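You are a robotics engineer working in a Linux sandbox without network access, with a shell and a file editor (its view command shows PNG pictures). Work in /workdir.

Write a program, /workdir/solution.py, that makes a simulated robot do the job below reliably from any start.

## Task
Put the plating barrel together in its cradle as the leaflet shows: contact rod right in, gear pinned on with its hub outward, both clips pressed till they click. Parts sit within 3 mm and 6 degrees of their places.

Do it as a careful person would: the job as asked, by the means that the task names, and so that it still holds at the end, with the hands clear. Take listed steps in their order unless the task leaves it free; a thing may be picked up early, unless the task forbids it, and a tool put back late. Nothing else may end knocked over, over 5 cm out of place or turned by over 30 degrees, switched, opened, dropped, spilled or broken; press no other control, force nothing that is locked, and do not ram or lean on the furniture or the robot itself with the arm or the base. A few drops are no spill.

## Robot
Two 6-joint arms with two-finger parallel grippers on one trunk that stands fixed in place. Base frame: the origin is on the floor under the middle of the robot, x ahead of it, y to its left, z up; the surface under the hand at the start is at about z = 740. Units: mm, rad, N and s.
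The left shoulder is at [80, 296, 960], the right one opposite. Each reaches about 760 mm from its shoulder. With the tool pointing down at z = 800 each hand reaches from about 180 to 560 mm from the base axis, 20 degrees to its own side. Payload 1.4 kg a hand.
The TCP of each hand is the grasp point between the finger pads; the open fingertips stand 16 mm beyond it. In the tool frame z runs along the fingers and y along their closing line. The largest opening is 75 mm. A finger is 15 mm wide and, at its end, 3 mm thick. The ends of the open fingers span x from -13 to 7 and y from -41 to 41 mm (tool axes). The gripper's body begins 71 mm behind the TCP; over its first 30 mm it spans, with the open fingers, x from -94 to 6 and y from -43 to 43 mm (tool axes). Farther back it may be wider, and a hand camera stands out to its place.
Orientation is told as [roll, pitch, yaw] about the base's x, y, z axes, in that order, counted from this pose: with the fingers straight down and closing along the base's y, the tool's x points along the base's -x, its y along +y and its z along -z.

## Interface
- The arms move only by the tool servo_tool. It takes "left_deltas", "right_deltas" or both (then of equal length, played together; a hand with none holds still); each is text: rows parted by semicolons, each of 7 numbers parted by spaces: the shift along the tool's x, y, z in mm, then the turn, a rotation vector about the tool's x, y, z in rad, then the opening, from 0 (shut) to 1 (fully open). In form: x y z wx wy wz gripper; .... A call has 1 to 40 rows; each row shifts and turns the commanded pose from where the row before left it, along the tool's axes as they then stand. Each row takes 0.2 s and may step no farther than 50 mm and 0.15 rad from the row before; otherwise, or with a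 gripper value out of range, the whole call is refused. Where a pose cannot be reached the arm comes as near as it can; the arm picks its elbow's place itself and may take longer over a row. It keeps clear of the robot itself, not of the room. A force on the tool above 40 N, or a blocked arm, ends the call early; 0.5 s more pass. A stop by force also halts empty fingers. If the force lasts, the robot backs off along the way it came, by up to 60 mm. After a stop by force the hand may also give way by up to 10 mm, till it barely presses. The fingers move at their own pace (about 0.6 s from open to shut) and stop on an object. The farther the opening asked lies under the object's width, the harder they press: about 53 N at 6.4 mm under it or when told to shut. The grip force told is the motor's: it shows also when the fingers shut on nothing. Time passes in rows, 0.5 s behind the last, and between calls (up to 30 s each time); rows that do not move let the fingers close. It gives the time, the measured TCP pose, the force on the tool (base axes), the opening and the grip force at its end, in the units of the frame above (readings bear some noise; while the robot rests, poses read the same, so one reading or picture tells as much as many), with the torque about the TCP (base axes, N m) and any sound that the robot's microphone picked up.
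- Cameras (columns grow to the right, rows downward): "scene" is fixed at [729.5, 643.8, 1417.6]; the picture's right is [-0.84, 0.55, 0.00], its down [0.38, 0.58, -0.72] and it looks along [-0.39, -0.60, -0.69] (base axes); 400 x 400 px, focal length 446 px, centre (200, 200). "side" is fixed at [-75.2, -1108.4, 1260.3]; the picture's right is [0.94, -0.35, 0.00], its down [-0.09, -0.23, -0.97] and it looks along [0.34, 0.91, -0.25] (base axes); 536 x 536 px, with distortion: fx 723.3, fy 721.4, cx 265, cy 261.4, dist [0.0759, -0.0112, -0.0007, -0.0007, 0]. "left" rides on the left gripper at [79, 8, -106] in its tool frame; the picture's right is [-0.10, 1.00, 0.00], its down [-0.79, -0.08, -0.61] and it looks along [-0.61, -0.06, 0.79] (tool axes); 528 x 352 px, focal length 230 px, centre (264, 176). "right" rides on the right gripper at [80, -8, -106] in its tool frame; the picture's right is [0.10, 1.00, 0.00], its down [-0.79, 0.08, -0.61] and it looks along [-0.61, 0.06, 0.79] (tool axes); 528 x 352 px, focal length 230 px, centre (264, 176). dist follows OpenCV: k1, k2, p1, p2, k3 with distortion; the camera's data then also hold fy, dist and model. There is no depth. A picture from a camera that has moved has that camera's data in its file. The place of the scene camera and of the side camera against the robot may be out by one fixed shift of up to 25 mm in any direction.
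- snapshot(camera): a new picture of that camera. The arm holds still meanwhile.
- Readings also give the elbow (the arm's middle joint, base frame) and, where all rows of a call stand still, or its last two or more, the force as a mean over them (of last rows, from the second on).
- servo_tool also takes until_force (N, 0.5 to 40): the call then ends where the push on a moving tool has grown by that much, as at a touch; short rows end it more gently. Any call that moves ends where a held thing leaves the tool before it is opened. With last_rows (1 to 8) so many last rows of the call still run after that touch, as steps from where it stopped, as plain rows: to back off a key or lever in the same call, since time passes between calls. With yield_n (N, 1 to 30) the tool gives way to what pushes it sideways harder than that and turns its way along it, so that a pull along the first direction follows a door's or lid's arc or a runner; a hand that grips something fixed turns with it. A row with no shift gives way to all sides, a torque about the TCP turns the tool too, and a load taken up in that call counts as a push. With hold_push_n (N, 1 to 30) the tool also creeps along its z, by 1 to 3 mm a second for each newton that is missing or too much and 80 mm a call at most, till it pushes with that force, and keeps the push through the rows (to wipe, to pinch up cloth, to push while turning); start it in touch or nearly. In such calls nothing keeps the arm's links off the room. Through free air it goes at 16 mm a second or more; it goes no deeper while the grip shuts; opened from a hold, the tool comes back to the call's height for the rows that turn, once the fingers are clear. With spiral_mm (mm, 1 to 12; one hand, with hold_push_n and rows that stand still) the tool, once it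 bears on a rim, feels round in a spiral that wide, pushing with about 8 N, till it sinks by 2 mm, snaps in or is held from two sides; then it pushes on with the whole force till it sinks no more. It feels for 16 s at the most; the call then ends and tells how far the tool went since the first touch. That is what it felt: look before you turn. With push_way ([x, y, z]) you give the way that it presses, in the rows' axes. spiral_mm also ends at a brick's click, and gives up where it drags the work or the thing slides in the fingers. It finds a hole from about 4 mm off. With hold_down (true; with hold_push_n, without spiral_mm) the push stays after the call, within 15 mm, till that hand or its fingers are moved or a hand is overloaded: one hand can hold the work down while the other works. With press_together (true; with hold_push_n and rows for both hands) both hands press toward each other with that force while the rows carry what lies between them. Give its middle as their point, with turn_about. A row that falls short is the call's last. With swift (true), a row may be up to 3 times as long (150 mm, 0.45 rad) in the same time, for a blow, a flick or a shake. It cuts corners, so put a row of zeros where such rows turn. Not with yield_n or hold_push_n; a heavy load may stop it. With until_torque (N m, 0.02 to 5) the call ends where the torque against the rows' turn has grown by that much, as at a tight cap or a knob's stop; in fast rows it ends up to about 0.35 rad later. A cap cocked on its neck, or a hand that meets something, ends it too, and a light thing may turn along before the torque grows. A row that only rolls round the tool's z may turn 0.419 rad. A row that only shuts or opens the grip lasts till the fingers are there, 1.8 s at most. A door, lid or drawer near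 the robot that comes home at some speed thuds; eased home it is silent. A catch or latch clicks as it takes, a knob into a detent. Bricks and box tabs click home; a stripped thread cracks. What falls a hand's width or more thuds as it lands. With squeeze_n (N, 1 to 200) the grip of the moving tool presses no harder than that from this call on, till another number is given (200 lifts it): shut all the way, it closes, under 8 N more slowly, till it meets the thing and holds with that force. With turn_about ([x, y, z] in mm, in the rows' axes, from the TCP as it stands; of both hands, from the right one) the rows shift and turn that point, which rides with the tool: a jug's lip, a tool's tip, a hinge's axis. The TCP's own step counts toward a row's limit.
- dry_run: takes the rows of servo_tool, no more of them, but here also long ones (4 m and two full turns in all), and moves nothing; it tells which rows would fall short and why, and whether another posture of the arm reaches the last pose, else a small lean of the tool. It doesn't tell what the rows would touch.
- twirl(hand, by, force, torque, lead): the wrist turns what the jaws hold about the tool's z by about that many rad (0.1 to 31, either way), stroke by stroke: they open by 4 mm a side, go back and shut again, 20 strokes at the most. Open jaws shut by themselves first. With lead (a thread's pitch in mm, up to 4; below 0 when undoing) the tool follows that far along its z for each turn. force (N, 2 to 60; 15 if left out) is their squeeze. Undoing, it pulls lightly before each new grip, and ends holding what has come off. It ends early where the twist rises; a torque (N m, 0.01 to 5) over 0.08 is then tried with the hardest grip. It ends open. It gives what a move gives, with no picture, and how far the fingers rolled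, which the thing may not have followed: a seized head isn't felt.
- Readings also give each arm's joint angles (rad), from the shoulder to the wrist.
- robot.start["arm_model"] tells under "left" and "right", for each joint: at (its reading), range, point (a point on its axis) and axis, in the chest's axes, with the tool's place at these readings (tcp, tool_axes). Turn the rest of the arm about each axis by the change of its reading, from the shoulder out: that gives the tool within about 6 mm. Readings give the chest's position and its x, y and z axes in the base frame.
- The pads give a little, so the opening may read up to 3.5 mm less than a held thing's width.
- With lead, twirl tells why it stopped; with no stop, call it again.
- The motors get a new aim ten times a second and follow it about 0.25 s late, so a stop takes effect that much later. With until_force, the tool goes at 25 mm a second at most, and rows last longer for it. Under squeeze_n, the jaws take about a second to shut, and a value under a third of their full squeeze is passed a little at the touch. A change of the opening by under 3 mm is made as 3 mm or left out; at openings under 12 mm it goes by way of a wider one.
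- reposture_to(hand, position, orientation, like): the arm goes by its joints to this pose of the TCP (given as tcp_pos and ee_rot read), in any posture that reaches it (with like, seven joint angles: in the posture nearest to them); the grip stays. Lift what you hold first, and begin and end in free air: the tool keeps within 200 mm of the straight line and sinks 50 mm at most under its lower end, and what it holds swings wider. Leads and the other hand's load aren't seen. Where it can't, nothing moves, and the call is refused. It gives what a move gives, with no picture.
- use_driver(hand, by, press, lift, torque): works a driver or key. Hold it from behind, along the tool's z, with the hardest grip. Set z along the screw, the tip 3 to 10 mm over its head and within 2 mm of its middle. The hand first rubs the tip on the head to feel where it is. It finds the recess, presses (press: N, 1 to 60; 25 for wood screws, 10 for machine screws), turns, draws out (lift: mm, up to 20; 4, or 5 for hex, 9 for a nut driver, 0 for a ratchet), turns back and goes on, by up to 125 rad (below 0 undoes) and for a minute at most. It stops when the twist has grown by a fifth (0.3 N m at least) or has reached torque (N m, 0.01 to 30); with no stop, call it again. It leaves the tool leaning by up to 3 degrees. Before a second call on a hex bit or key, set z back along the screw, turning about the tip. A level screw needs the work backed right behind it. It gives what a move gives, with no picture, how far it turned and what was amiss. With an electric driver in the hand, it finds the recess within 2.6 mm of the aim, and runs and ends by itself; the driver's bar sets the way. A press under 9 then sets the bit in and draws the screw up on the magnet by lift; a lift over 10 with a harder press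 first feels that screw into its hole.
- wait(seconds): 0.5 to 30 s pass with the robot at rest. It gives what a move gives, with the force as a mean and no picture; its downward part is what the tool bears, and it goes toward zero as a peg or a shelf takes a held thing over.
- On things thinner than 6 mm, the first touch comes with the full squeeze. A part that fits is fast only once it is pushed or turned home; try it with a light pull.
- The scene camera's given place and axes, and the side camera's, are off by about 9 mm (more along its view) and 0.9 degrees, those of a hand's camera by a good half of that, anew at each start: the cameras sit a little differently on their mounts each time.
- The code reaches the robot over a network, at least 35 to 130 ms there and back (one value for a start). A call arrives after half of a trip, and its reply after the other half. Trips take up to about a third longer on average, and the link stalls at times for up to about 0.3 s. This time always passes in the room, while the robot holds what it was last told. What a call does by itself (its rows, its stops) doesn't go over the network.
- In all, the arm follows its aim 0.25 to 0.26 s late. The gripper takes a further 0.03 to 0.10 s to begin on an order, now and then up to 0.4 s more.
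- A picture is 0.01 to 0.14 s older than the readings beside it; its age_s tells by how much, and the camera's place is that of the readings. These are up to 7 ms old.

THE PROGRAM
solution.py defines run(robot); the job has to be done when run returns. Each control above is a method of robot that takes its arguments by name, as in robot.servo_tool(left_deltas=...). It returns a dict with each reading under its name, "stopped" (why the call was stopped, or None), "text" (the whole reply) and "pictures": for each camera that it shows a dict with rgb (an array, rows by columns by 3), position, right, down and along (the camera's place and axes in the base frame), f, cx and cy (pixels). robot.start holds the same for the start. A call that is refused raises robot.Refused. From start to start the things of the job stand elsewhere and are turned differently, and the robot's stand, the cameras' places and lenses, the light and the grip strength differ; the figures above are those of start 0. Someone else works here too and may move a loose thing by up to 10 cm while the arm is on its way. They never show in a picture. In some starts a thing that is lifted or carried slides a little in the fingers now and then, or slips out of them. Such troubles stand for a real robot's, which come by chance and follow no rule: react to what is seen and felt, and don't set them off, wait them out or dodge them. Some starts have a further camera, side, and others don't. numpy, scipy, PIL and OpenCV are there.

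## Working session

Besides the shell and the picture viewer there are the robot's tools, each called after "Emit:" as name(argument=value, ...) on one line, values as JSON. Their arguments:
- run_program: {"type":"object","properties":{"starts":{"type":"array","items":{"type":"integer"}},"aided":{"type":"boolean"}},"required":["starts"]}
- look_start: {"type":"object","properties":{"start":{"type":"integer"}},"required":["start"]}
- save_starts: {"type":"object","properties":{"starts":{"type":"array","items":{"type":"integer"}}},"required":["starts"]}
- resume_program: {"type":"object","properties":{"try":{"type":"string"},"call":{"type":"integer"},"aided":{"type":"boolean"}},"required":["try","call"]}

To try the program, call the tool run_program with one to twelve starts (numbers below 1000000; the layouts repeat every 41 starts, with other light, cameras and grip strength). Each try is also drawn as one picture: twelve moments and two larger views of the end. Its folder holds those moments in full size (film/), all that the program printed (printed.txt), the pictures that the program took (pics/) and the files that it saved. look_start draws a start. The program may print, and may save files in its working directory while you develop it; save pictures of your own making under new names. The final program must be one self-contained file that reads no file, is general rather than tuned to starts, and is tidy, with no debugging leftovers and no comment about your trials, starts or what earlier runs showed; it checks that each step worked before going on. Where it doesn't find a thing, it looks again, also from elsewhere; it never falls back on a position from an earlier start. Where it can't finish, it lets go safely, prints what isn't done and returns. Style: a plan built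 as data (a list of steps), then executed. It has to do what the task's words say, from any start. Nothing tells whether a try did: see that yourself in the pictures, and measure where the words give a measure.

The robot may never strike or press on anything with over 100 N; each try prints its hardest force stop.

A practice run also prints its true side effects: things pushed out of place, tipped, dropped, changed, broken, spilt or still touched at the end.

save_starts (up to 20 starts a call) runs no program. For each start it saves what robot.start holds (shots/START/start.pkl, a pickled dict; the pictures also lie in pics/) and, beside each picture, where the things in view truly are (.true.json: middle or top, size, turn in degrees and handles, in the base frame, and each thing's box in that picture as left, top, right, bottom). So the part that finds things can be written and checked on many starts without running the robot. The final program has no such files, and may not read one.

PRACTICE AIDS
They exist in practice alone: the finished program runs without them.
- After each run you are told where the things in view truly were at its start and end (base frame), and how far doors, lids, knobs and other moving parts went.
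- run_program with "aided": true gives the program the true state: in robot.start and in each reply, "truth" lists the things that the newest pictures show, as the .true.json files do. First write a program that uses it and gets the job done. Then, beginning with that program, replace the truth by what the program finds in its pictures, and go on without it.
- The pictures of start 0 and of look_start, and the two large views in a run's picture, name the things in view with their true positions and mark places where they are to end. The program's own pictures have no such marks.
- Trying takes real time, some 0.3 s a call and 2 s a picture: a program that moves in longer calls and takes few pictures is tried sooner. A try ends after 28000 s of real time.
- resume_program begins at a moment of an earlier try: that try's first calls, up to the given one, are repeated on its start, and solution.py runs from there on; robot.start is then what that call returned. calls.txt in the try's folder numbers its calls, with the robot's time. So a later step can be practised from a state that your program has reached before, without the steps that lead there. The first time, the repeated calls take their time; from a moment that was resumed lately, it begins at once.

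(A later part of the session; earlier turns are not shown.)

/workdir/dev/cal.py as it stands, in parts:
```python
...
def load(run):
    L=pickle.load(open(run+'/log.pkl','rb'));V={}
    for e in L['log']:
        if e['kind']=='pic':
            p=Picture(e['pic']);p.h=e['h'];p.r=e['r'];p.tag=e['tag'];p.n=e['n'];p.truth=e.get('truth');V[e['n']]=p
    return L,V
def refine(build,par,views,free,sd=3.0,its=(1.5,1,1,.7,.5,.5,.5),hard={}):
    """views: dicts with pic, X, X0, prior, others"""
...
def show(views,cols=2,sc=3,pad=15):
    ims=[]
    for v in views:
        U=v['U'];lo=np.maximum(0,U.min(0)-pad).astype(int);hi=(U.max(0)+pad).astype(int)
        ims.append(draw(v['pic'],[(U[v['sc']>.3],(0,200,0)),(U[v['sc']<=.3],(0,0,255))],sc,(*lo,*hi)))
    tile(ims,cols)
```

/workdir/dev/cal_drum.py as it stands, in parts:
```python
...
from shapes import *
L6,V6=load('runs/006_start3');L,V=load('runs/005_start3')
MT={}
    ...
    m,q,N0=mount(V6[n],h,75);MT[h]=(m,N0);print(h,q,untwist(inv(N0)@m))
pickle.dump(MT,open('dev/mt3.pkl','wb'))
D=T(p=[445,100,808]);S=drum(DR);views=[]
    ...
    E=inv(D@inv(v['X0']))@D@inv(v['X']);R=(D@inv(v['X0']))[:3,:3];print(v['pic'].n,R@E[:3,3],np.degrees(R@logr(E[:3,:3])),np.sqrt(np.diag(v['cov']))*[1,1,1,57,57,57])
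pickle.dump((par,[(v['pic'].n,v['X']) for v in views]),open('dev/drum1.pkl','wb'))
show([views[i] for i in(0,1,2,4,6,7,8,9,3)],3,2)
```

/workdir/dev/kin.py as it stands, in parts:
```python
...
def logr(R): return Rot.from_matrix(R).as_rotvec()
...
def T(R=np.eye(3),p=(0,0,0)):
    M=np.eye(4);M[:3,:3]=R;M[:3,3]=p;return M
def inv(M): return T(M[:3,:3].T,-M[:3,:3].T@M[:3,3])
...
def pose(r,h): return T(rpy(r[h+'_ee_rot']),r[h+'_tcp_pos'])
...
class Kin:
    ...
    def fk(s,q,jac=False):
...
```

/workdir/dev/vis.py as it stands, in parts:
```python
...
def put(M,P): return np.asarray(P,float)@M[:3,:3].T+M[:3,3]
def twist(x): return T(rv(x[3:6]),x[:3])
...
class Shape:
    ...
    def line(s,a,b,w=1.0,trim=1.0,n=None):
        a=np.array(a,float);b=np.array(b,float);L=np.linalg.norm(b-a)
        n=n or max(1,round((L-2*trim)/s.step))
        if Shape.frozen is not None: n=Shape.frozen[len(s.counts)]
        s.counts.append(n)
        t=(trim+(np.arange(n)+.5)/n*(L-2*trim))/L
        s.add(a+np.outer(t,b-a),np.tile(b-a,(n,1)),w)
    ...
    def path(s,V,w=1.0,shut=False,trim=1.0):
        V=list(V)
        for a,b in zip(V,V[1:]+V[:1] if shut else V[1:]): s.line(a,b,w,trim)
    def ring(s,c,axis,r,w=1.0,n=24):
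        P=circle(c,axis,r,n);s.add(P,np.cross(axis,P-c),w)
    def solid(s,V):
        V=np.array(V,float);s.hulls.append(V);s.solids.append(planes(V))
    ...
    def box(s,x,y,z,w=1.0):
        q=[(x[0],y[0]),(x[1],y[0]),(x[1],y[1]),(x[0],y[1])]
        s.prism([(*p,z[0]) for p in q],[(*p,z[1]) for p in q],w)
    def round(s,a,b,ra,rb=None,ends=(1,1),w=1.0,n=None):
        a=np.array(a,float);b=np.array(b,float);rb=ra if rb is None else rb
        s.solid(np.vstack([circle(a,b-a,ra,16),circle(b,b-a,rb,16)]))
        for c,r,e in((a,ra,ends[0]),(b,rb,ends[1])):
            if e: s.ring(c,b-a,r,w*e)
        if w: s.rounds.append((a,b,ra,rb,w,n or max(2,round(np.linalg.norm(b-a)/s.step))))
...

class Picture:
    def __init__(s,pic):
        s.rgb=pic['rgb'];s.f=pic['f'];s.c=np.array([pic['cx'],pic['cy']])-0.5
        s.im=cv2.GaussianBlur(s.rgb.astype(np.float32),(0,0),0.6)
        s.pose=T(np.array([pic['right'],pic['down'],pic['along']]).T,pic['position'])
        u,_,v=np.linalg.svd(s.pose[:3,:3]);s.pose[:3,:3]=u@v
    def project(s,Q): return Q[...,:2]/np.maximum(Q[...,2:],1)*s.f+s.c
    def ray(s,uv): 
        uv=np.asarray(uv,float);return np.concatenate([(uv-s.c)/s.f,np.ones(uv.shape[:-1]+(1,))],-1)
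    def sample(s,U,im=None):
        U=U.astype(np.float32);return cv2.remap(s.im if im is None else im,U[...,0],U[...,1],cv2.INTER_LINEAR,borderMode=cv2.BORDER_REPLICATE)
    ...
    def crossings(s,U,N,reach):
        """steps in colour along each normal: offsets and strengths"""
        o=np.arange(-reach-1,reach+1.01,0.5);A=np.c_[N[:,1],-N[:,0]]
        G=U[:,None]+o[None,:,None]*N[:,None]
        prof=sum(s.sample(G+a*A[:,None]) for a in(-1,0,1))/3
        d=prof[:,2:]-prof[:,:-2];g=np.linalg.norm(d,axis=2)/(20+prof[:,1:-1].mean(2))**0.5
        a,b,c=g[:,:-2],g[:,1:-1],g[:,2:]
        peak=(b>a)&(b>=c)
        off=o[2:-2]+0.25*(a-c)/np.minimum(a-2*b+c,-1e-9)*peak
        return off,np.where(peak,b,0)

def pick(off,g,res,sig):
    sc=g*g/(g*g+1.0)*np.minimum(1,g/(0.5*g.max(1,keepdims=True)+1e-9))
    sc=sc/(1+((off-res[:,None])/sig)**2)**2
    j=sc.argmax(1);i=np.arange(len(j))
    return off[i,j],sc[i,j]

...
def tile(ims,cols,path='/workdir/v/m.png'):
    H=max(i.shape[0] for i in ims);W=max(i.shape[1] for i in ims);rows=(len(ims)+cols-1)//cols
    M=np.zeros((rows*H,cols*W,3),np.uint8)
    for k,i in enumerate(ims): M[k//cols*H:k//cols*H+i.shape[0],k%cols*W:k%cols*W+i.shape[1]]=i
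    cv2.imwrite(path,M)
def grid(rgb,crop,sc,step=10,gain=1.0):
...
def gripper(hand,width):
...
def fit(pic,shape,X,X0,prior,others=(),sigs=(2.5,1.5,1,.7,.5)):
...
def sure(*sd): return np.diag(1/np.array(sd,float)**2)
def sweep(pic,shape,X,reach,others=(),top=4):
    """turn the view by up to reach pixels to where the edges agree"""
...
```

View /workdir/v/m1.png

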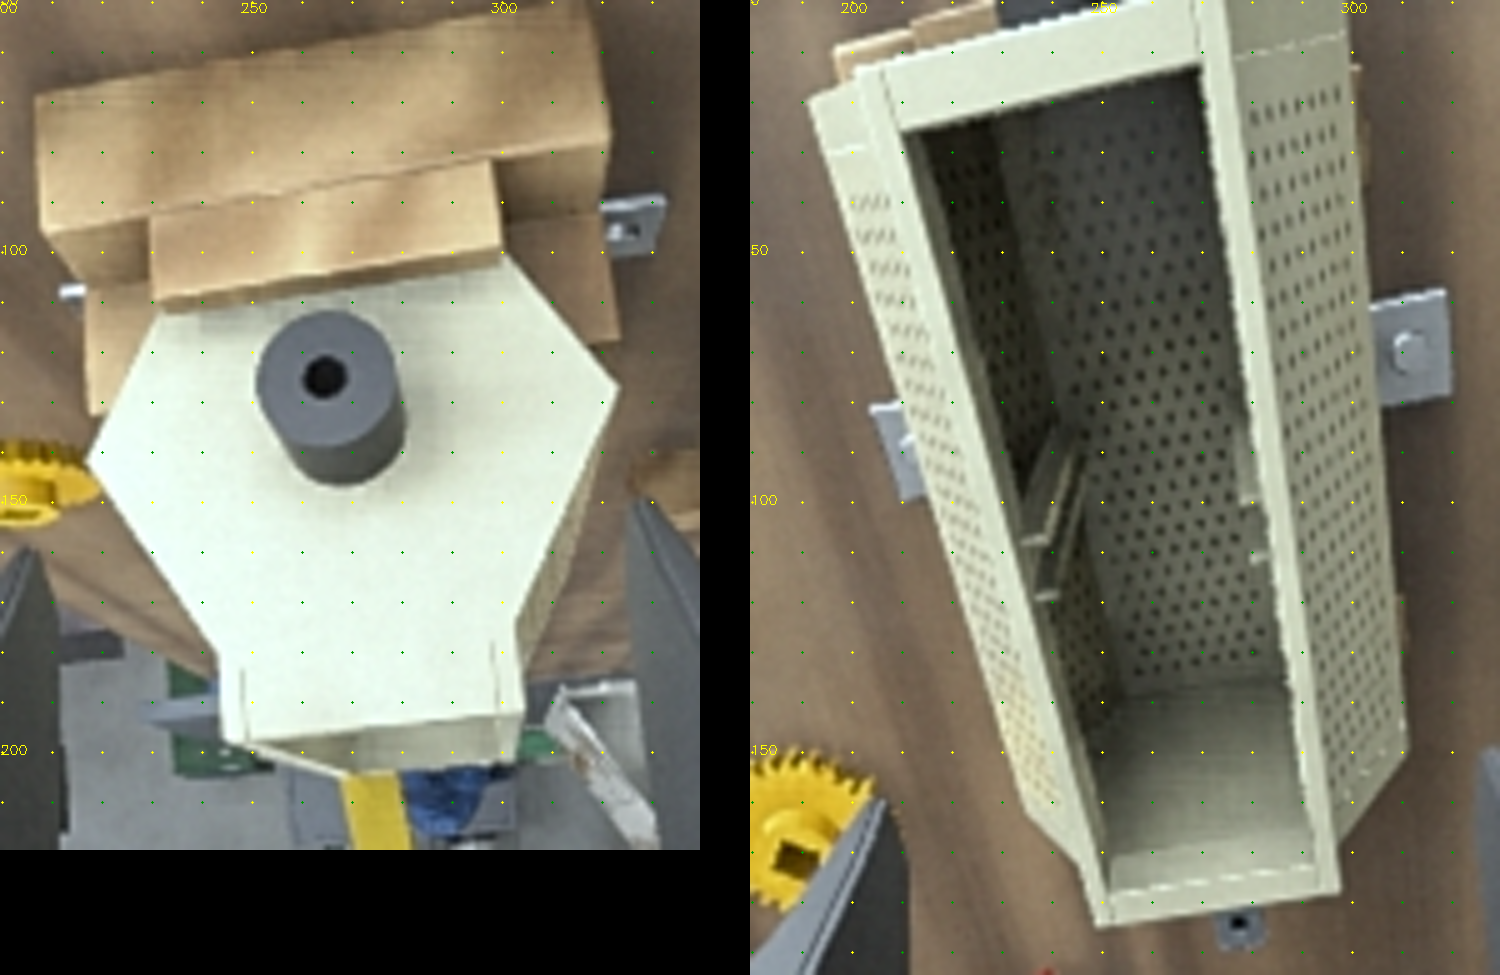

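View /workdir/v/m.png

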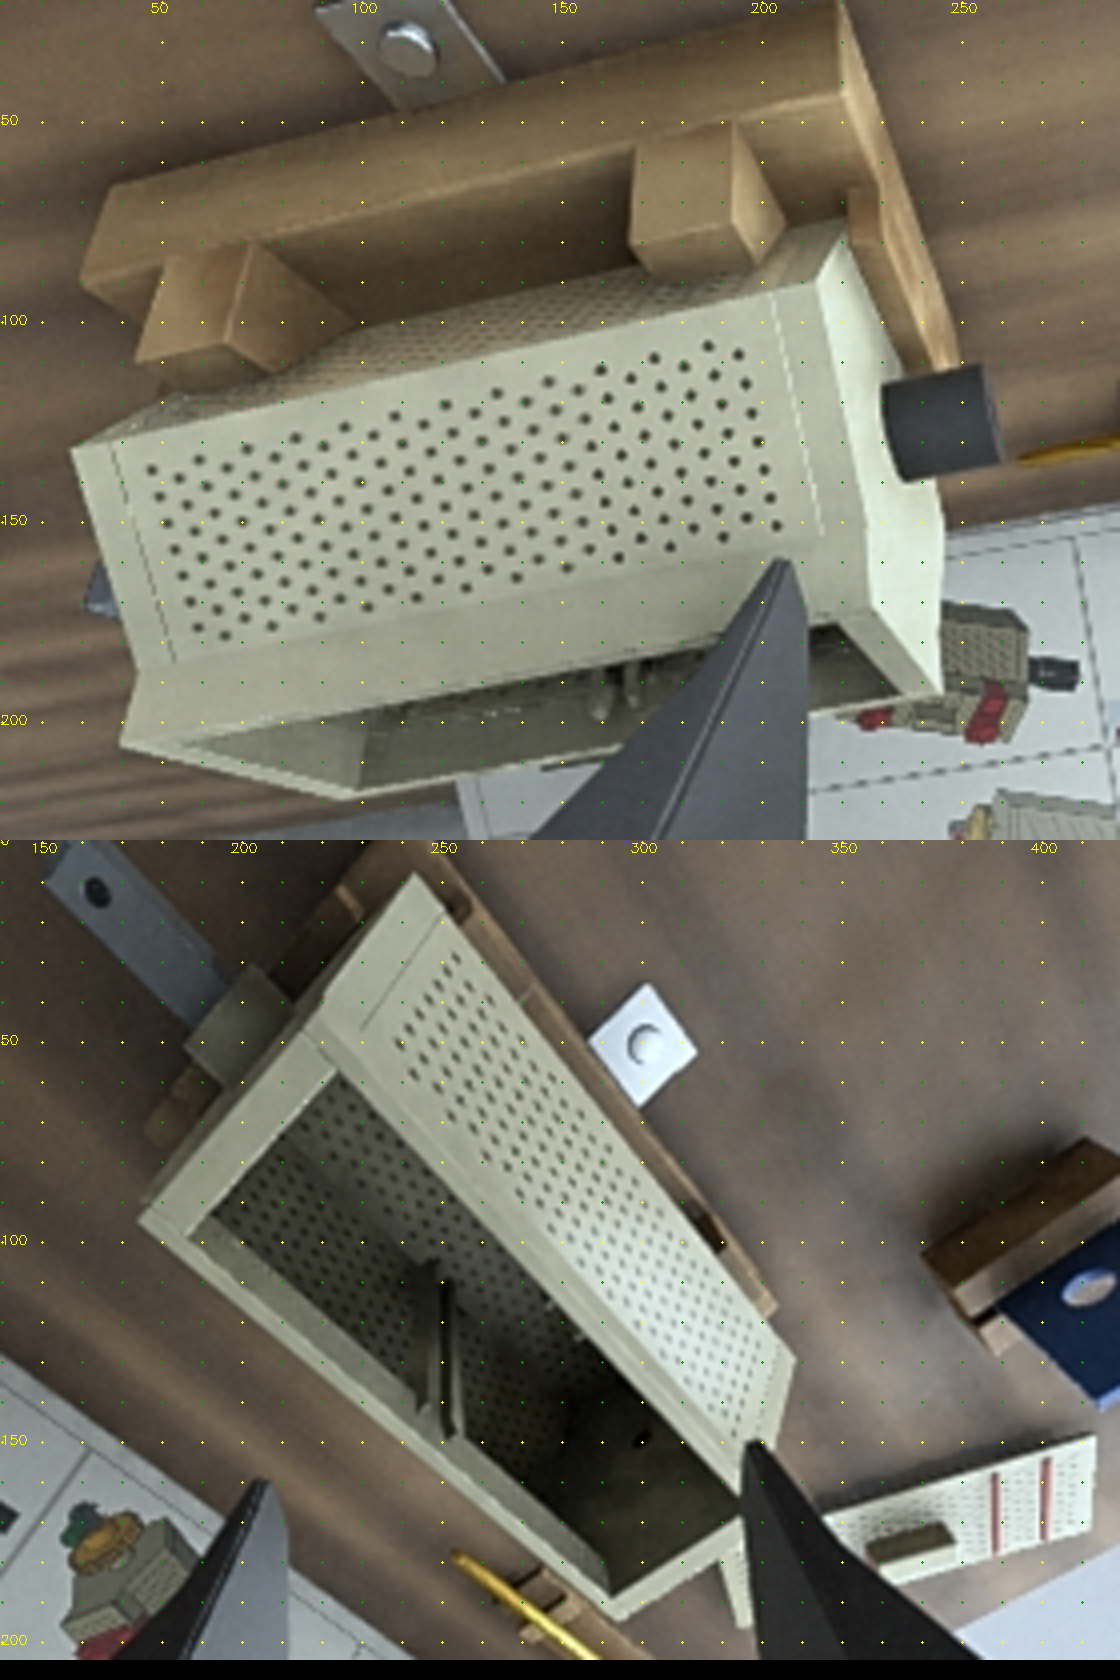

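```bash
cd /workdir && cat > dev/shapes.py <<'E'
from vis import *
DR=dict(a=40,b=46.2,s=23.1,L=73,cw=25,zk=37,top=52,iw=21,il=65,rb=10,yb=93,bore=3.2,rs=10,ys=85,h=6,ye=123,yp=111,rp=2.5)
def drum(p):
    g=type('P',(),p);s=Shape(4.0)
    sec=[(-g.s,-g.a),(g.s,-g.a),(g.b,0),(g.cw,g.zk),(g.cw,g.top),(-g.cw,g.top),(-g.cw,g.zk),(-g.b,0)]
    at=lambda y,S:[(x,y,z) for x,z in S]
    hexa=[sec[i] for i in(0,1,2,3,6,7)]
    s.solid(at(-g.L,hexa)+at(g.L,hexa));s.solid(at(-g.L,sec[3:7])+at(g.L,sec[3:7]))
    for y in(-g.L,g.L): s.path(at(y,sec),shut=True)
    for x,z in sec: s.line((x,-g.L,z),(x,g.L,z),0.3 if z==g.zk else 1)
    s.path([(-g.iw,-g.il,g.top),(g.iw,-g.il,g.top),(g.iw,g.il,g.top),(-g.iw,g.il,g.top)],shut=True)
    s.step=2.0
    s.round((0,g.L,0),(0,g.yb,0),g.rb,n=8);s.ring((0,g.yb,0),(0,1,0),g.bore,n=12)
    s.round((0,-g.L,0),(0,-g.ys,0),g.rs,ends=(0,0.5),w=0.5,n=3)
    s.box((-g.h,g.h),(-g.ye,-g.ys),(-g.h,g.h));s.ring((0,-g.yp,g.h),(0,0,1),g.rp,n=8)
    s.step=3.0
    s.box((-48,48),(-84,84),(-68,-42),0)
    for y in(-1,1):
        s.box((-30,30),(y*74,y*84),(-45,-26),0)
        for x in(-1,1): s.box((x*24,x*46),(y*40,y*64),(-45,-16),0)
    return s
E
cat > dev/cal_drum0.py <<'E'
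from cal import *
from shapes import *
from scipy.optimize import least_squares
L,V=load('runs/005_start3');MT=pickle.load(open('dev/mt3.pkl','rb'))
obs={18:((200,50,5,0,0),{'-b,L,0':(87,460),'b,L,0':(619,386),'-cw,L,zk':(219,655),'cw,L,zk':(516,625),'-cw,L,top':(223,741),'cw,L,top':(523,709),'cw,-L,top':(516,759),'0,yb,0':(325,377)}),
3:((180,0,5,750,0),{'-b,L,0':(810,101),'-cw,L,top':(858,68),'-iw,il,top':(903,132),'iw,il,top':(1200,66),'-cw,-L,top':(1098,926),'cw,-L,top':(1340,890),'b,-L,0':(1408,750),'-b,-L,0':(1027,810),'-iw,-il,top':(1108,895),'iw,-il,top':(1317,866),'0,-yp,h':(1239,922)}),
26:((10,20,4,0,0),{'-b,-L,0':(72,449),'-b,L,0':(817,282),'-cw,-L,zk':(137,668),'-cw,-L,top':(121,743),'-cw,L,top':(872,607),'cw,L,top':(943,692),'cw,-L,top':(340,800),'-s,L,-a':(846,222)}),
7:((140,0,4,0,840),{'-b,-L,0':(414,873),'-cw,-L,top':(308,1016),'cw,-L,top':(138,1220),'-iw,-il,top':(341,1072),'iw,-il,top':(189,1236),'iw,il,top':(612,1594),'cw,L,top':(621,1620),'-b,L,0':(796,1357),'0,-yp,h':(97,891)})}
fr=['L','cw','zk','top','iw','il','yb','yp'];D=T(p=[445,100,808])
X0={n:inv(V[n].pose@inv(MT['left'][1])@MT['left'][0])@D for n in obs}
def res(x):
    p={**DR,**dict(zip(fr,x))};o=[]
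    for i,(n,(c,O)) in enumerate(obs.items()):
        X=X0[n]@twist(x[len(fr)+6*i:][:6])
        for k,u in O.items(): o+=list(V[n].project(put(X,eval(k,{},p)))-((np.array(u)-c[3:]+.5)/c[2]-.5+c[:2]))
    return np.array(o)
r=least_squares(res,np.r_[[DR[f] for f in fr],np.zeros(24)]);print(dict(zip(fr,np.round(r.x,1))),r.fun.std(),r.fun)
par={**DR,**dict(zip(fr,r.x))};X={n:X0[n]@twist(r.x[len(fr)+6*i:][:6]) for i,n in enumerate(obs)}
S=drum(par);views=[]
for n in(3,7,10,14,18,22,26,65,69,73,85):
    p=V[n];m,N0=MT[p.h];C=p.pose@inv(N0)@m;X0=inv(C)@D
    oth=[(gripper(p.h,75),inv(m),1.5)];pr=sure(15,15,15,.1,.1,.1)
    if n in X: Y=X[n]
    else:
        Xs=X0
        if n in(10,22): Xs=X[26]@inv(D)@V[26].pose@inv(N0)@m@inv(C)@D@inv(D)@D if 0 else inv(D@inv(X[26])@inv(V[26].pose@inv(N0)@m)@C)@D
        res=[fit(p,S,Y,X0,pr,oth,(4,3,2,1.5,1,.7)) for Y in sweep(p,S,Xs,24,oth,8)]
        Y,H,q,nn=max(res,key=lambda r:r[2])
    views.append(dict(pic=p,X=Y,X0=X0,prior=pr,others=oth))
par=refine(drum,par,views,[k for k in DR if k!='b'],its=(2,1.5,1.5,1,1,.7,.5,.5,.5))
for v in views:
    E=inv(D@inv(v['X0']))@D@inv(v['X']);R=(D@inv(v['X0']))[:3,:3];print(v['pic'].n,R@E[:3,3],np.degrees(R@logr(E[:3,:3])),np.sqrt(np.diag(v['cov']))*[1,1,1,57,57,57])
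pickle.dump((par,[(v['pic'].n,v['X']) for v in views]),open('dev/drum1.pkl','wb'))
show([views[i] for i in(0,1,2,4,6,7,8,9,5)],3,2)
E
time python3 dev/cal_drum0.py
```

```text
{'L': np.float64(73.4), 'cw': np.float64(24.7), 'zk': np.float64(37.5), 'top': np.float64(52.1), 'iw': np.float64(20.9), 'il': np.float64(65.2), 'yb': np.float64(94.8), 'yp': np.float64(112.5)} 0.40380325805562545 [-0.11 -0.19 -0.    0.08  0.01 -0.08 -0.47 -0.52  0.41  0.05  0.2   0.58  0.02  0.05 -0.05  0.02  0.07 -0.31 -0.28  0.15 -0.04  0.45  0.34 -0.32  0.28  0.23 -0.19  0.52 -0.2   0.15  0.11  0.14  0.11
 -0.5  -0.28 -0.82  0.07  0.4   0.3   0.08 -0.09  0.47  0.57  0.81 -0.47  0.18  0.13 -0.63 -0.7   0.33 -0.53 -0.55  0.67 -0.8   0.16 -0.07  1.27 -0.41  0.12 -0.04 -1.21  0.01 -0.23  0.45 -0.01  0.33
 -0.33 -0.37  0.18 -0.17 -0.04  0.26]
{'a': (39.01, 0.57), 's': (23.68, 0.51), 'L': (72.99, 0.09), 'cw': (24.98, 0.05), 'zk': (36.72, 0.15), 'top': (51.74, 0.08), 'iw': (20.68, 0.04), 'il': (64.7, 0.11), 'rb': (10.59, 0.05), 'yb': (94.6, 0.13), 'bore': (3.05, 0.1), 'rs': (10.61, 0.34), 'ys': (85.08, 0.16), 'h': (6.02, 0.04), 'ye': (119.49, 0.21), 'yp': (111.23, 0.2), 'rp': (2.09, 0.11)}
[np.float64(0.7), np.float64(0.66), np.float64(0.54), np.float64(0.71), np.float64(0.67), np.float64(0.61), np.float64(0.59), np.float64(0.39), np.float64(0.4), np.float64(0.36), np.float64(0.4)]
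3 [14.59 -7.4   7.32] [ 3.33  0.63 -5.99] [0.06 0.13 0.2  0.16 0.08 0.06]
7 [-11.1   -0.86  -5.67] [ 3.07  0.49 -6.12] [0.08 0.07 0.18 0.08 0.12 0.05]
10 [ 1.5  11.41 -1.5 ] [ 5.24 -0.05 -4.61] [0.14 0.08 0.11 0.12 0.12 0.17]
14 [13.91 -5.75  3.92] [ 2.71  0.07 -5.48] [0.09 0.22 0.16 0.09 0.12 0.07]
18 [12.29 -5.25  2.18] [ 2.55 -1.54 -4.58] [0.15 0.31 0.13 0.1  0.2  0.11]
22 [2.69 5.98 3.61] [ 2.11  1.24 -5.89] [0.07 0.1  0.14 0.09 0.09 0.05]
26 [0.41 7.8  0.34] [ 4.72  1.04 -4.58] [0.12 0.1  0.09 0.06 0.1  0.07]
65 [ 3.54 -0.41  3.06] [-2.36 -0.9   1.6 ] [0.19 0.48 0.21 0.13 0.23 0.12]
69 [-0.01 -3.67  1.85] [-2.85 -1.01  0.73] [0.27 0.39 0.28 0.18 0.31 0.15]
73 [-3.34 -2.94 -2.86] [-2.79 -1.8   1.5 ] [0.17 0.16 0.11 0.07 0.12 0.11]
85 [ 3.84 -4.44  4.05] [-3.16 -1.29  0.55] [0.66 0.69 0.17 0.13 0.32 0.26]
real	0m4.264s
user	0m4.269s
sys	0m0.144s
```

View /workdir/v/m.png

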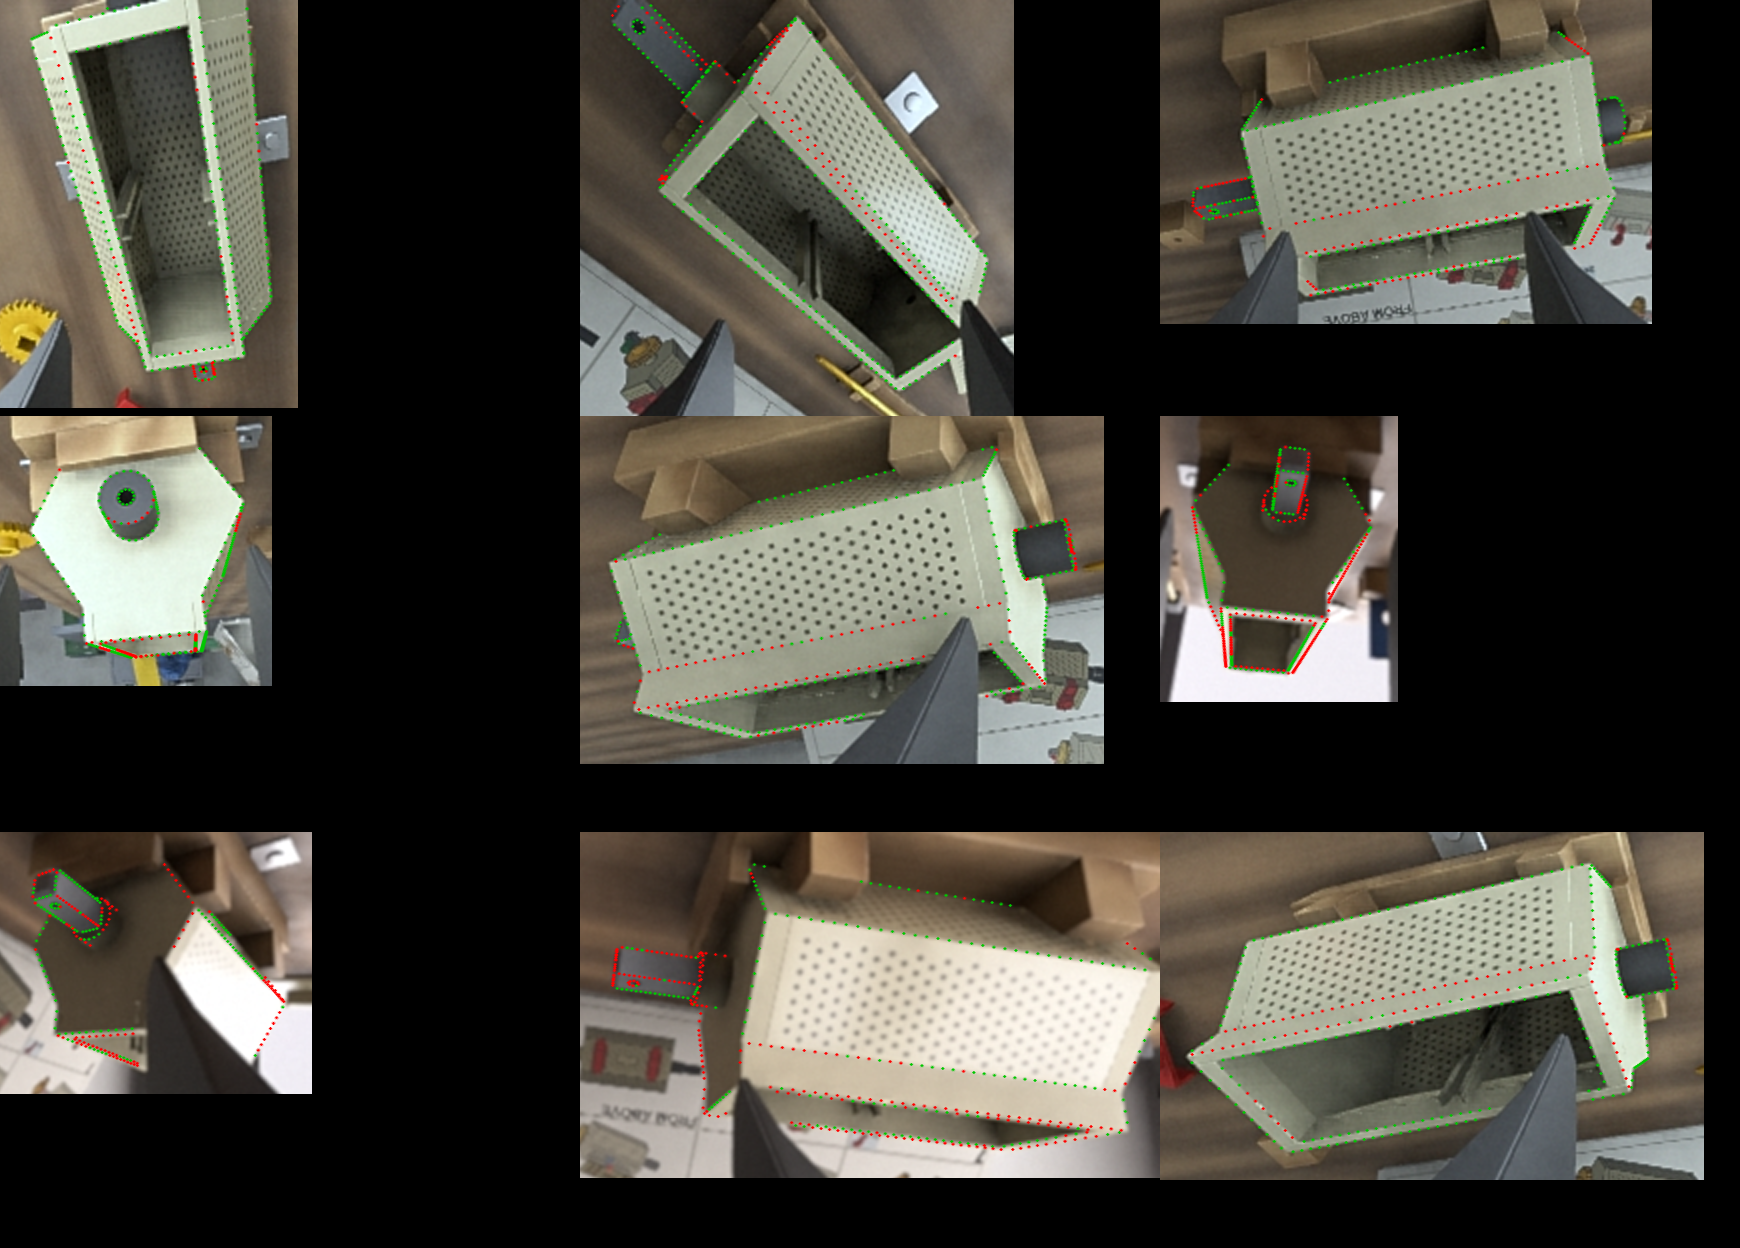

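```bash
cd /workdir && python3 - <<'E'
s=open('dev/vis.py').read()
s=s.replace("        s.im=cv2.GaussianBlur(s.rgb.astype(np.float32),(0,0),0.6)\n","        s.im=cv2.GaussianBlur(s.rgb.astype(np.float32),(0,0),0.6)\n        s.lin=cv2.GaussianBlur((s.rgb.astype(np.float32)/255+0.05)**Picture.gamma,(0,0),0.6)\n")
s=s.replace("class Picture:\n","class Picture:\n    gamma=2.2\n")
a=s.index("        prof=sum(");b=s.index("def pick")
s=s[:a]+'''        prof=sum(s.sample(G+a*A[:,None],s.lin) for a in(-1,0,1))/3
        g=np.linalg.norm(prof[:,2:]-prof[:,:-2],axis=2);seen=255*prof**(1/s.gamma)
        a,b,c=g[:,:-2],g[:,1:-1],g[:,2:]
        peak=(b>a)&(b>=c)
        off=o[2:-2]+0.25*(a-c)/np.minimum(a-2*b+c,-1e-9)*peak
        return off,peak*np.linalg.norm(seen[:,4:]-seen[:,:-4],axis=2)*0.6/(8+seen[:,2:-2].mean(2))**0.5

'''+s[b:]
open('dev/vis.py','w').write(s)
E
cat > dev/t1.py <<'E'
from cal import *
from shapes import *
MT=pickle.load(open('dev/mt3.pkl','rb'));par0,XS=pickle.load(open('dev/drum1.pkl','rb'))
par0.update(a=40,s=23.1,L=73,cw=25,top=52,ye=121,yp=112)
for gm in(1,1.6,2.2,3):
    Picture.gamma=gm;L,V=load('runs/005_start3')
    for sel in('left','right'):
        views=[]
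        for n,X in XS:
            p=V[n];m,N0=MT[p.h]
            if p.h==sel: views.append(dict(pic=p,X=X,X0=X,prior=sure(15,15,15,.1,.1,.1),others=[(gripper(p.h,75),inv(m),1.5)]))
        print(gm,sel);par=refine(drum,par0,views,[k for k in DR if k not in('L','a','s','zk')],its=(2,1.5,1.5,1,1,.7,.5,.5,.5))
        if gm==2.2: pickle.dump([(v['pic'].n,v['X'],v['cov']) for v in views],open(f'dev/dx_{sel}.pkl','wb'))
E
python3 dev/t1.py | sed 's/np.float64//g'
```

```text
1 left
{'b': (46.19, 0.06), 'cw': (24.98, 0.05), 'top': (51.72, 0.07), 'iw': (20.81, 0.04), 'il': (64.92, 0.07), 'rb': (10.7, 0.05), 'yb': (94.77, 0.11), 'bore': (3.23, 0.1), 'rs': (11.31, 0.28), 'ys': (85.12, 0.16), 'h': (5.88, 0.06), 'ye': (118.53, 0.21), 'yp': (111.3, 0.2), 'rp': (2.21, 0.13)}
[(0.71), (0.71), (0.58), (0.73), (0.7), (0.62), (0.61)]
1 right
{'b': (46.34, 0.17), 'cw': (24.6, 0.17), 'top': (52.04, 0.13), 'iw': (20.89, 0.25), 'il': (62.56, 0.46), 'rb': (10.59, 3.0), 'yb': (94.6, 3.0), 'bore': (3.05, 3.0), 'rs': (10.53, 0.37), 'ys': (85.4, 0.25), 'h': (6.08, 0.05), 'ye': (118.92, 0.19), 'yp': (111.42, 0.32), 'rp': (2.1, 0.2)}
[(0.48), (0.52), (0.45), (0.51)]
1.6 left
{'b': (46.16, 0.06), 'cw': (24.96, 0.05), 'top': (51.72, 0.07), 'iw': (20.87, 0.04), 'il': (65.02, 0.07), 'rb': (10.76, 0.05), 'yb': (94.82, 0.11), 'bore': (3.32, 0.1), 'rs': (11.28, 0.29), 'ys': (85.14, 0.16), 'h': (5.87, 0.06), 'ye': (118.55, 0.2), 'yp': (111.33, 0.2), 'rp': (2.28, 0.13)}
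[(0.72), (0.71), (0.59), (0.74), (0.71), (0.63), (0.62)]
1.6 right
{'b': (46.29, 0.16), 'cw': (24.67, 0.17), 'top': (51.94, 0.12), 'iw': (21.01, 0.22), 'il': (63.52, 0.46), 'rb': (10.59, 3.0), 'yb': (94.6, 3.0), 'bore': (3.05, 3.0), 'rs': (10.58, 0.35), 'ys': (85.58, 0.24), 'h': (6.02, 0.04), 'ye': (118.88, 0.2), 'yp': (111.51, 0.33), 'rp': (2.2, 0.2)}
[(0.51), (0.53), (0.45), (0.52)]
2.2 left
{'b': (46.14, 0.06), 'cw': (24.95, 0.05), 'top': (51.72, 0.07), 'iw': (20.92, 0.04), 'il': (65.1, 0.07), 'rb': (10.81, 0.05), 'yb': (94.87, 0.11), 'bore': (3.41, 0.1), 'rs': (11.28, 0.29), 'ys': (85.17, 0.16), 'h': (5.86, 0.06), 'ye': (118.58, 0.2), 'yp': (111.38, 0.21), 'rp': (2.31, 0.13)}
[(0.71), (0.71), (0.59), (0.74), (0.71), (0.63), (0.62)]
2.2 right
{'b': (46.26, 0.16), 'cw': (24.75, 0.17), 'top': (51.87, 0.12), 'iw': (21.18, 0.21), 'il': (64.36, 0.47), 'rb': (10.59, 3.0), 'yb': (94.6, 3.0), 'bore': (3.05, 3.0), 'rs': (10.56, 0.35), 'ys': (85.75, 0.25), 'h': (5.97, 0.04), 'ye': (118.95, 0.23), 'yp': (111.66, 0.33), 'rp': (2.32, 0.2)}
[(0.53), (0.51), (0.44), (0.51)]
3 left
{'b': (46.12, 0.06), 'cw': (24.94, 0.05), 'top': (51.71, 0.07), 'iw': (20.98, 0.04), 'il': (65.18, 0.07), 'rb': (10.87, 0.05), 'yb': (94.92, 0.11), 'bore': (3.5, 0.11), 'rs': (11.25, 0.3), 'ys': (85.21, 0.16), 'h': (5.85, 0.06), 'ye': (118.62, 0.19), 'yp': (111.44, 0.21), 'rp': (2.35, 0.14)}
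[(0.7), (0.71), (0.6), (0.74), (0.71), (0.64), (0.62)]
3 right
{'b': (46.23, 0.16), 'cw': (24.82, 0.18), 'top': (51.78, 0.13), 'iw': (21.45, 0.21), 'il': (65.13, 0.47), 'rb': (10.59, 3.0), 'yb': (94.6, 3.0), 'bore': (3.05, 3.0), 'rs': (10.61, 0.34), 'ys': (86.01, 0.27), 'h': (5.9, 0.04), 'ye': (119.27, 0.28), 'yp': (111.86, 0.35), 'rp': (2.45, 0.2)}
[(0.53), (0.47), (0.42), (0.48)]
```

```bash
cd /workdir && sed -i 's/gamma=2.2/gamma=2.4/' dev/vis.py && cat > dev/t2.py <<'E'
from cal import *
from scipy.optimize import least_squares
L,V=load('runs/005_start3');MT=pickle.load(open('dev/mt3.pkl','rb'));D=T(p=[445,100,808])
for h in('left','right'):
    K=Kin(L['start'],h);XS=pickle.load(open(f'dev/dx_{h}.pkl','rb'));m,N0=MT[h]
    def res(x,show=False):
        o=[]
        for n,X,cov in XS:
            p=V[n];q=np.array(p.r[h+'_joint angles'])[J];Tr=p.pose@inv(N0)
            Tm=Tr@inv(K.fk(q))@K.fk(q+x[:6])@twist(x[6:12]);Tt=D@inv(X)@inv(m)
            e=np.r_[Tt[:3,3]-Tm[:3,3],logr(Tt[:3,:3]@Tm[:3,:3].T)]
            if show: print(n,e[:3],np.degrees(e[3:]),q,(pose(p.r,h)[:3,3]-Tr[:3,3]))
            o+=list(e/[.7,.7,.7,.004,.004,.004])
        return np.r_[o,x[:6]/.1,x[6:9]/1,x[9:12]/.005]
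    res(np.zeros(12),True)
    r=least_squares(res,np.zeros(12));print(np.degrees(r.x[:6]),r.x[6:9],np.degrees(r.x[9:]));res(r.x,True)
E
python3 dev/t2.py
```

```text
3 [5.1  0.06 3.23] [ 3.31  0.64 -5.97] [ 0.59  0.81  0.88  1.45  1.57 -0.97] [-0.21 -0.13  0.46]
7 [-4.43 -0.88 -2.13] [ 3.1   0.61 -6.12] [0.41 0.71 1.06 1.38 1.57 1.44] [ 0.29  0.02 -0.22]
10 [ 0.66  5.58 -1.85] [ 5.37  0.2  -4.42] [0.67 0.22 1.96 0.54 1.88 0.61] [-0.36 -0.12  0.16]
14 [ 3.25 -0.6  -0.89] [ 2.76  0.12 -5.5 ] [ 0.19  0.48  1.6   0.98  1.24 -1.36] [-0.21 -0.21  0.36]
18 [ 2.43 -2.67 -3.96] [ 2.44 -1.45 -4.64] [-0.04  0.55  1.69  0.94  0.8  -1.62] [-0.45 -0.08  0.28]
22 [-0.85  1.66  1.94] [ 2.16  1.25 -5.87] [0.24 0.7  1.26 1.18 1.57 0.23] [ 0.06 -0.49  0.29]
26 [-1.62  2.21 -2.5 ] [ 4.76  1.19 -4.54] [0.32 0.15 2.13 0.36 1.72 0.28] [-0.09 -0.38  0.14]
[ 1.17  1.48 -2.01  2.17  2.4  -4.79] [ 0.65  0.35 -0.77] [ 0.21  0.13 -0.01]
3 [3.52 0.41 2.63] [0.26 0.31 0.01] [ 0.59  0.81  0.88  1.45  1.57 -0.97] [-0.21 -0.13  0.46]
7 [ 2.53 -1.94  0.42] [ 0.54 -0.   -0.1 ] [0.41 0.71 1.06 1.38 1.57 1.44] [ 0.29  0.02 -0.22]
10 [ 1.27  2.74 -2.45] [0.43 0.09 0.03] [0.67 0.22 1.96 0.54 1.88 0.61] [-0.36 -0.12  0.16]
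14 [-0.1  -0.45  0.16] [-0.01  0.3   0.15] [ 0.19  0.48  1.6   0.98  1.24 -1.36] [-0.21 -0.21  0.36]
18 [-0.17 -1.95  0.54] [ 0.04 -0.03  0.29] [-0.04  0.55  1.69  0.94  0.8  -1.62] [-0.45 -0.08  0.28]
22 [ 1.26 -1.62  2.17] [-0.34  0.04  0.1 ] [0.24 0.7  1.26 1.18 1.57 0.23] [ 0.06 -0.49  0.29]
26 [-1.81 -0.97 -2.55] [ 0.03  0.15 -0.24] [0.32 0.15 2.13 0.36 1.72 0.28] [-0.09 -0.38  0.14]
65 [ 0.41 -1.77 -3.18] [-2.57 -1.46  1.67] [ 0.5   0.64  1.45  0.79  1.12 -1.  ] [-0.54 -0.41 -1.  ]
69 [-0.2  -3.95 -1.87] [-3.12 -1.02  1.01] [ 0.61  0.39  1.9   0.25  1.46 -0.15] [-0.54 -0.33 -0.81]
73 [-3.84 -1.71  2.26] [-3.1  -1.51  1.23] [0.78 0.47 1.73 0.44 1.99 0.68] [-0.58 -0.23 -0.84]
85 [ 3.88 -5.67 -3.52] [-2.8  -2.03  0.86] [ 0.78  0.19  2.38 -0.13  1.36 -0.17] [-0.68 -0.33 -0.42]
[ 1.16  0.44 -0.58  0.93  3.04 -1.74] [ 1.59 -1.31 -1.09] [-0.22 -0.03  0.08]
65 [-0.58  0.49 -0.64] [ 0.35 -0.1  -0.26] [ 0.5   0.64  1.45  0.79  1.12 -1.  ] [-0.54 -0.41 -1.  ]
69 [-0.   -0.39 -0.19] [-0.09  0.34  0.05] [ 0.61  0.39  1.9   0.25  1.46 -0.15] [-0.54 -0.33 -0.81]
73 [-0.65  1.43  1.52] [ 0.17 -0.12  0.04] [0.78 0.47 1.73 0.44 1.99 0.68] [-0.58 -0.23 -0.84]
85 [ 1.75 -1.71 -0.9 ] [-0.21 -0.07  0.21] [ 0.78  0.19  2.38 -0.13  1.36 -0.17] [-0.68 -0.33 -0.42]
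```

```bash
cd /workdir && python3 - <<'E'
import sys;sys.path.insert(0,'dev')
from cal import *
L,V=load('runs/005_start3')
tile([grid(V[54].rgb,(280,90,360,155),7),grid(V[54].rgb,(125,120,205,185),7),grid(V[58].rgb,(225,95,305,160),7),grid(V[46].rgb,(220,105,300,170),7),grid(V[77].rgb,(228,88,312,172),6),grid(V[85].rgb,(232,35,320,105),6),grid(V[93].rgb,(220,62,310,130),6),grid(V[101].rgb,(220,80,300,145),7),grid(V[101].rgb,(355,65,455,125),5)],3)
E
```

```text
(no output)
```

View /workdir/v/m.png

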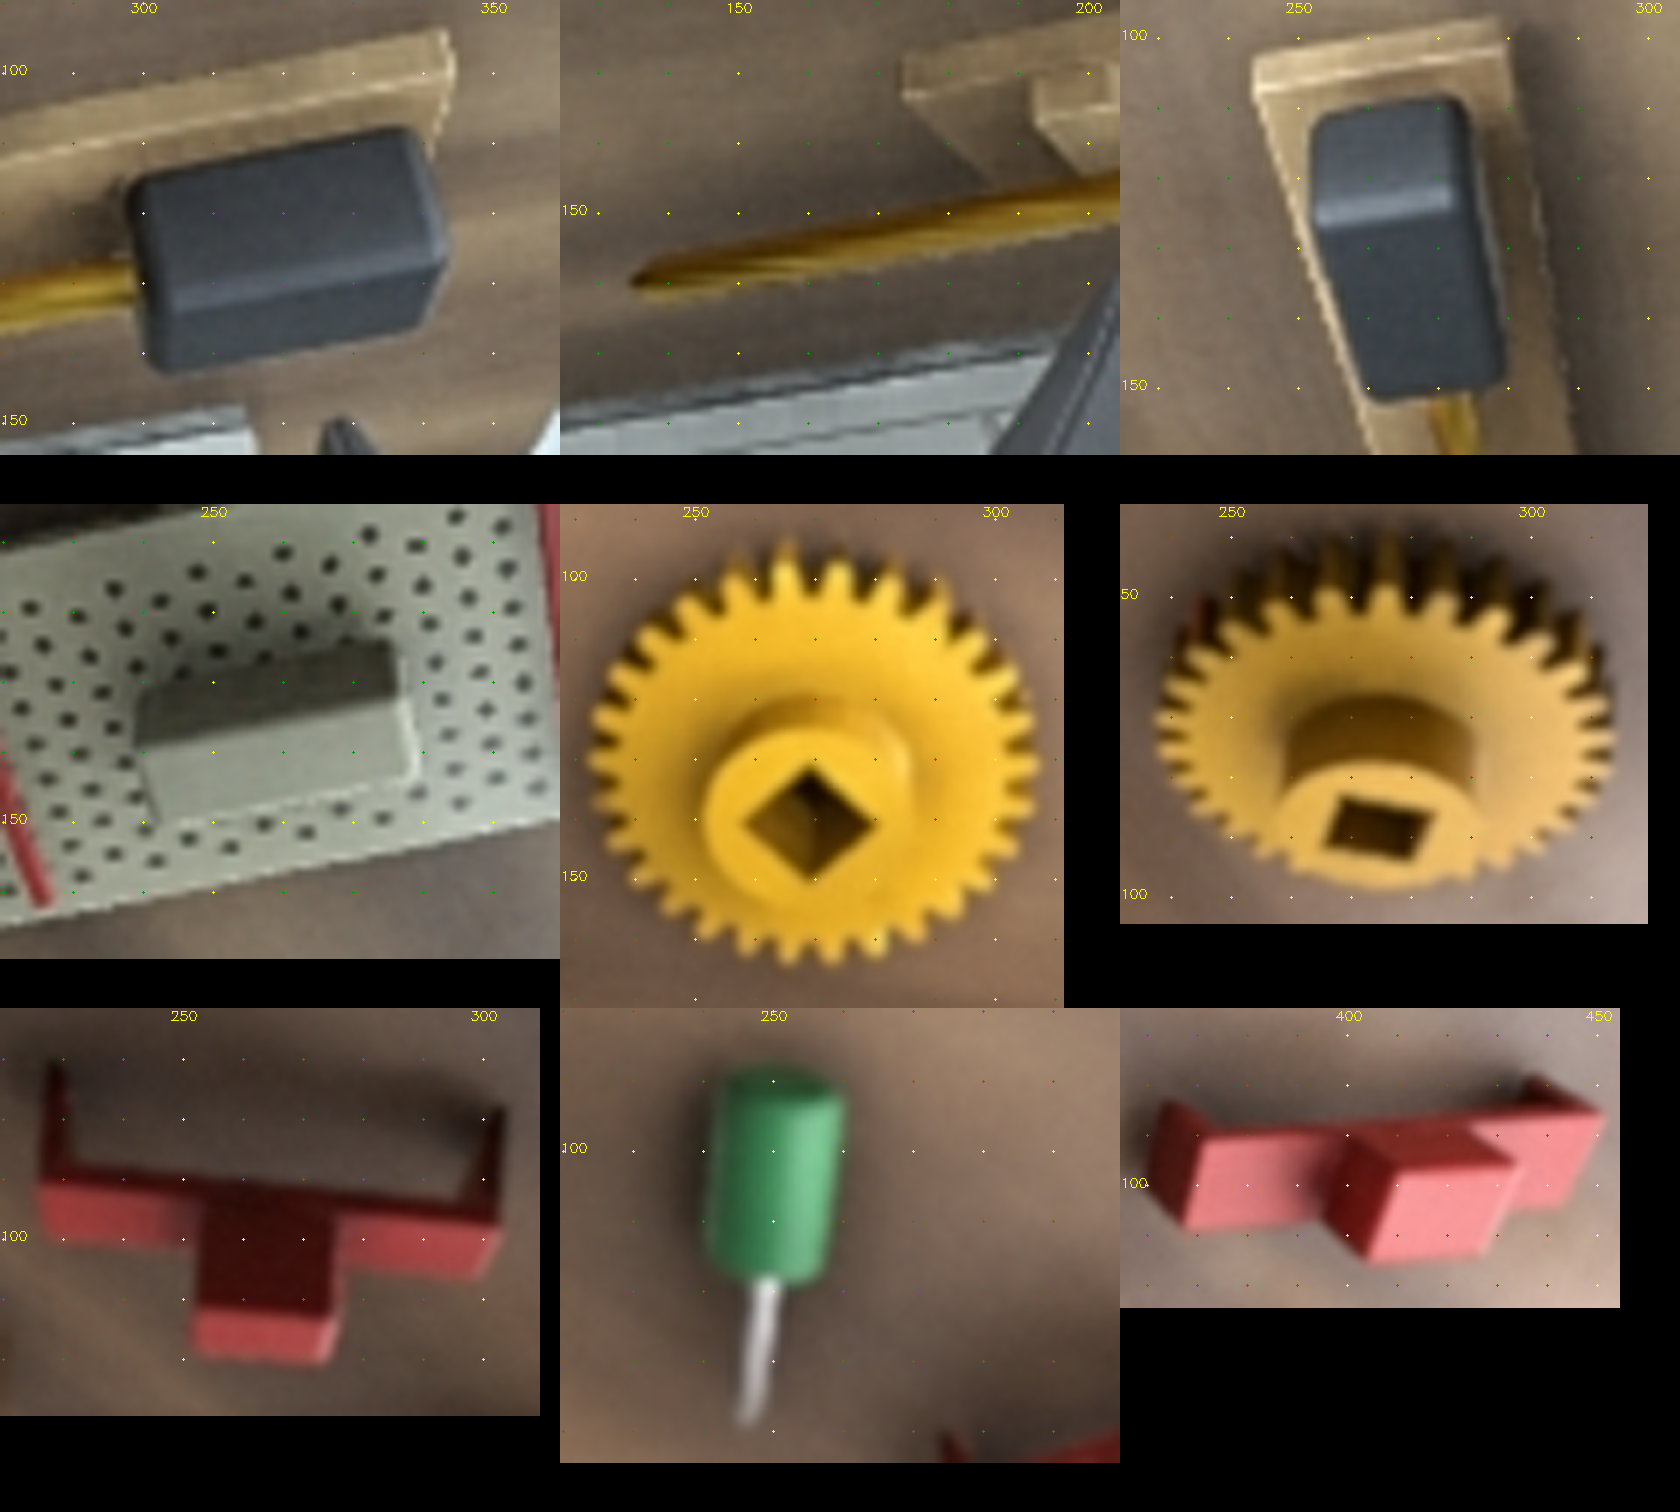

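```bash
cd /workdir && python3 - <<'E'
import sys;sys.path.insert(0,'dev')
from cal import *
for s in(0,5,20):
  d=pickle.load(open(f'shots/{s}/start.pkl','rb'))
  for h in('left','right'):
    K=Kin(d,h);q=np.array([0,0,np.pi/2,np.pi/2,np.pi/2,0]);M,Jm,P=K.fk(q,True)
    if s==0: print(h,M,P,Jm[3:].T,sep='\n')
    else: print(M[:3,3],logr(M[:3,:3]@DOWN))
tile([grid(pickle.load(open(f'shots/{s}/start.pkl','rb'))['pictures'][c]['rgb'],(0,0,400,400) if c=='scene' else (0,136,400,536),2,50,1.3) for s,c in((0,'scene'),(3,'scene'),(0,'side'),(2,'scene'))],2)
E
```

```text
left
[[  -1.      0.     -0.    280.99]
 [   0.      1.     -0.    299.91]
 [   0.     -0.     -1.   1043.84]
 [   0.      0.      0.      1.  ]]
[[  60.    299.9   919.2 ]
 [  80.04  299.86  960.1 ]
 [  80.03  299.89 1224.06]
 [ 325.04  299.86 1284.07]
 [ 364.51  299.93 1210.06]
 [ 325.03  299.92 1174.77]]
[[ 0.  0. -1.]
 [ 0.  1.  0.]
 [ 0.  1. -0.]
 [ 0.  1.  0.]
 [ 1. -0. -0.]
 [-0.  0.  1.]]
right
[[  -1.     -0.      0.    281.04]
 [  -0.      1.     -0.   -300.07]
 [  -0.     -0.     -1.   1043.79]
 [   0.      0.      0.      1.  ]]
[[  60.   -300.1   919.2 ]
 [  80.04 -300.09  960.1 ]
 [  80.04 -300.03 1224.14]
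 [ 324.99 -300.12 1284.06]
 [ 364.52 -300.05 1210.11]
 [ 325.05 -300.06 1174.76]]
[[ 0.  0.  1.]
 [ 0.  1.  0.]
 [ 0.  1.  0.]
 [ 0.  1.  0.]
 [-1. -0. -0.]
 [ 0. -0. -1.]]
[ 281.13  300.11 1043.47] [-0. -0. -0.]
[ 281.09 -299.85 1043.5 ] [ 0.  0. -0.]
[ 280.92  299.85 1043.68] [ 0.  0. -0.]
[ 280.93 -300.24 1043.74] [ 0. -0. -0.]
```

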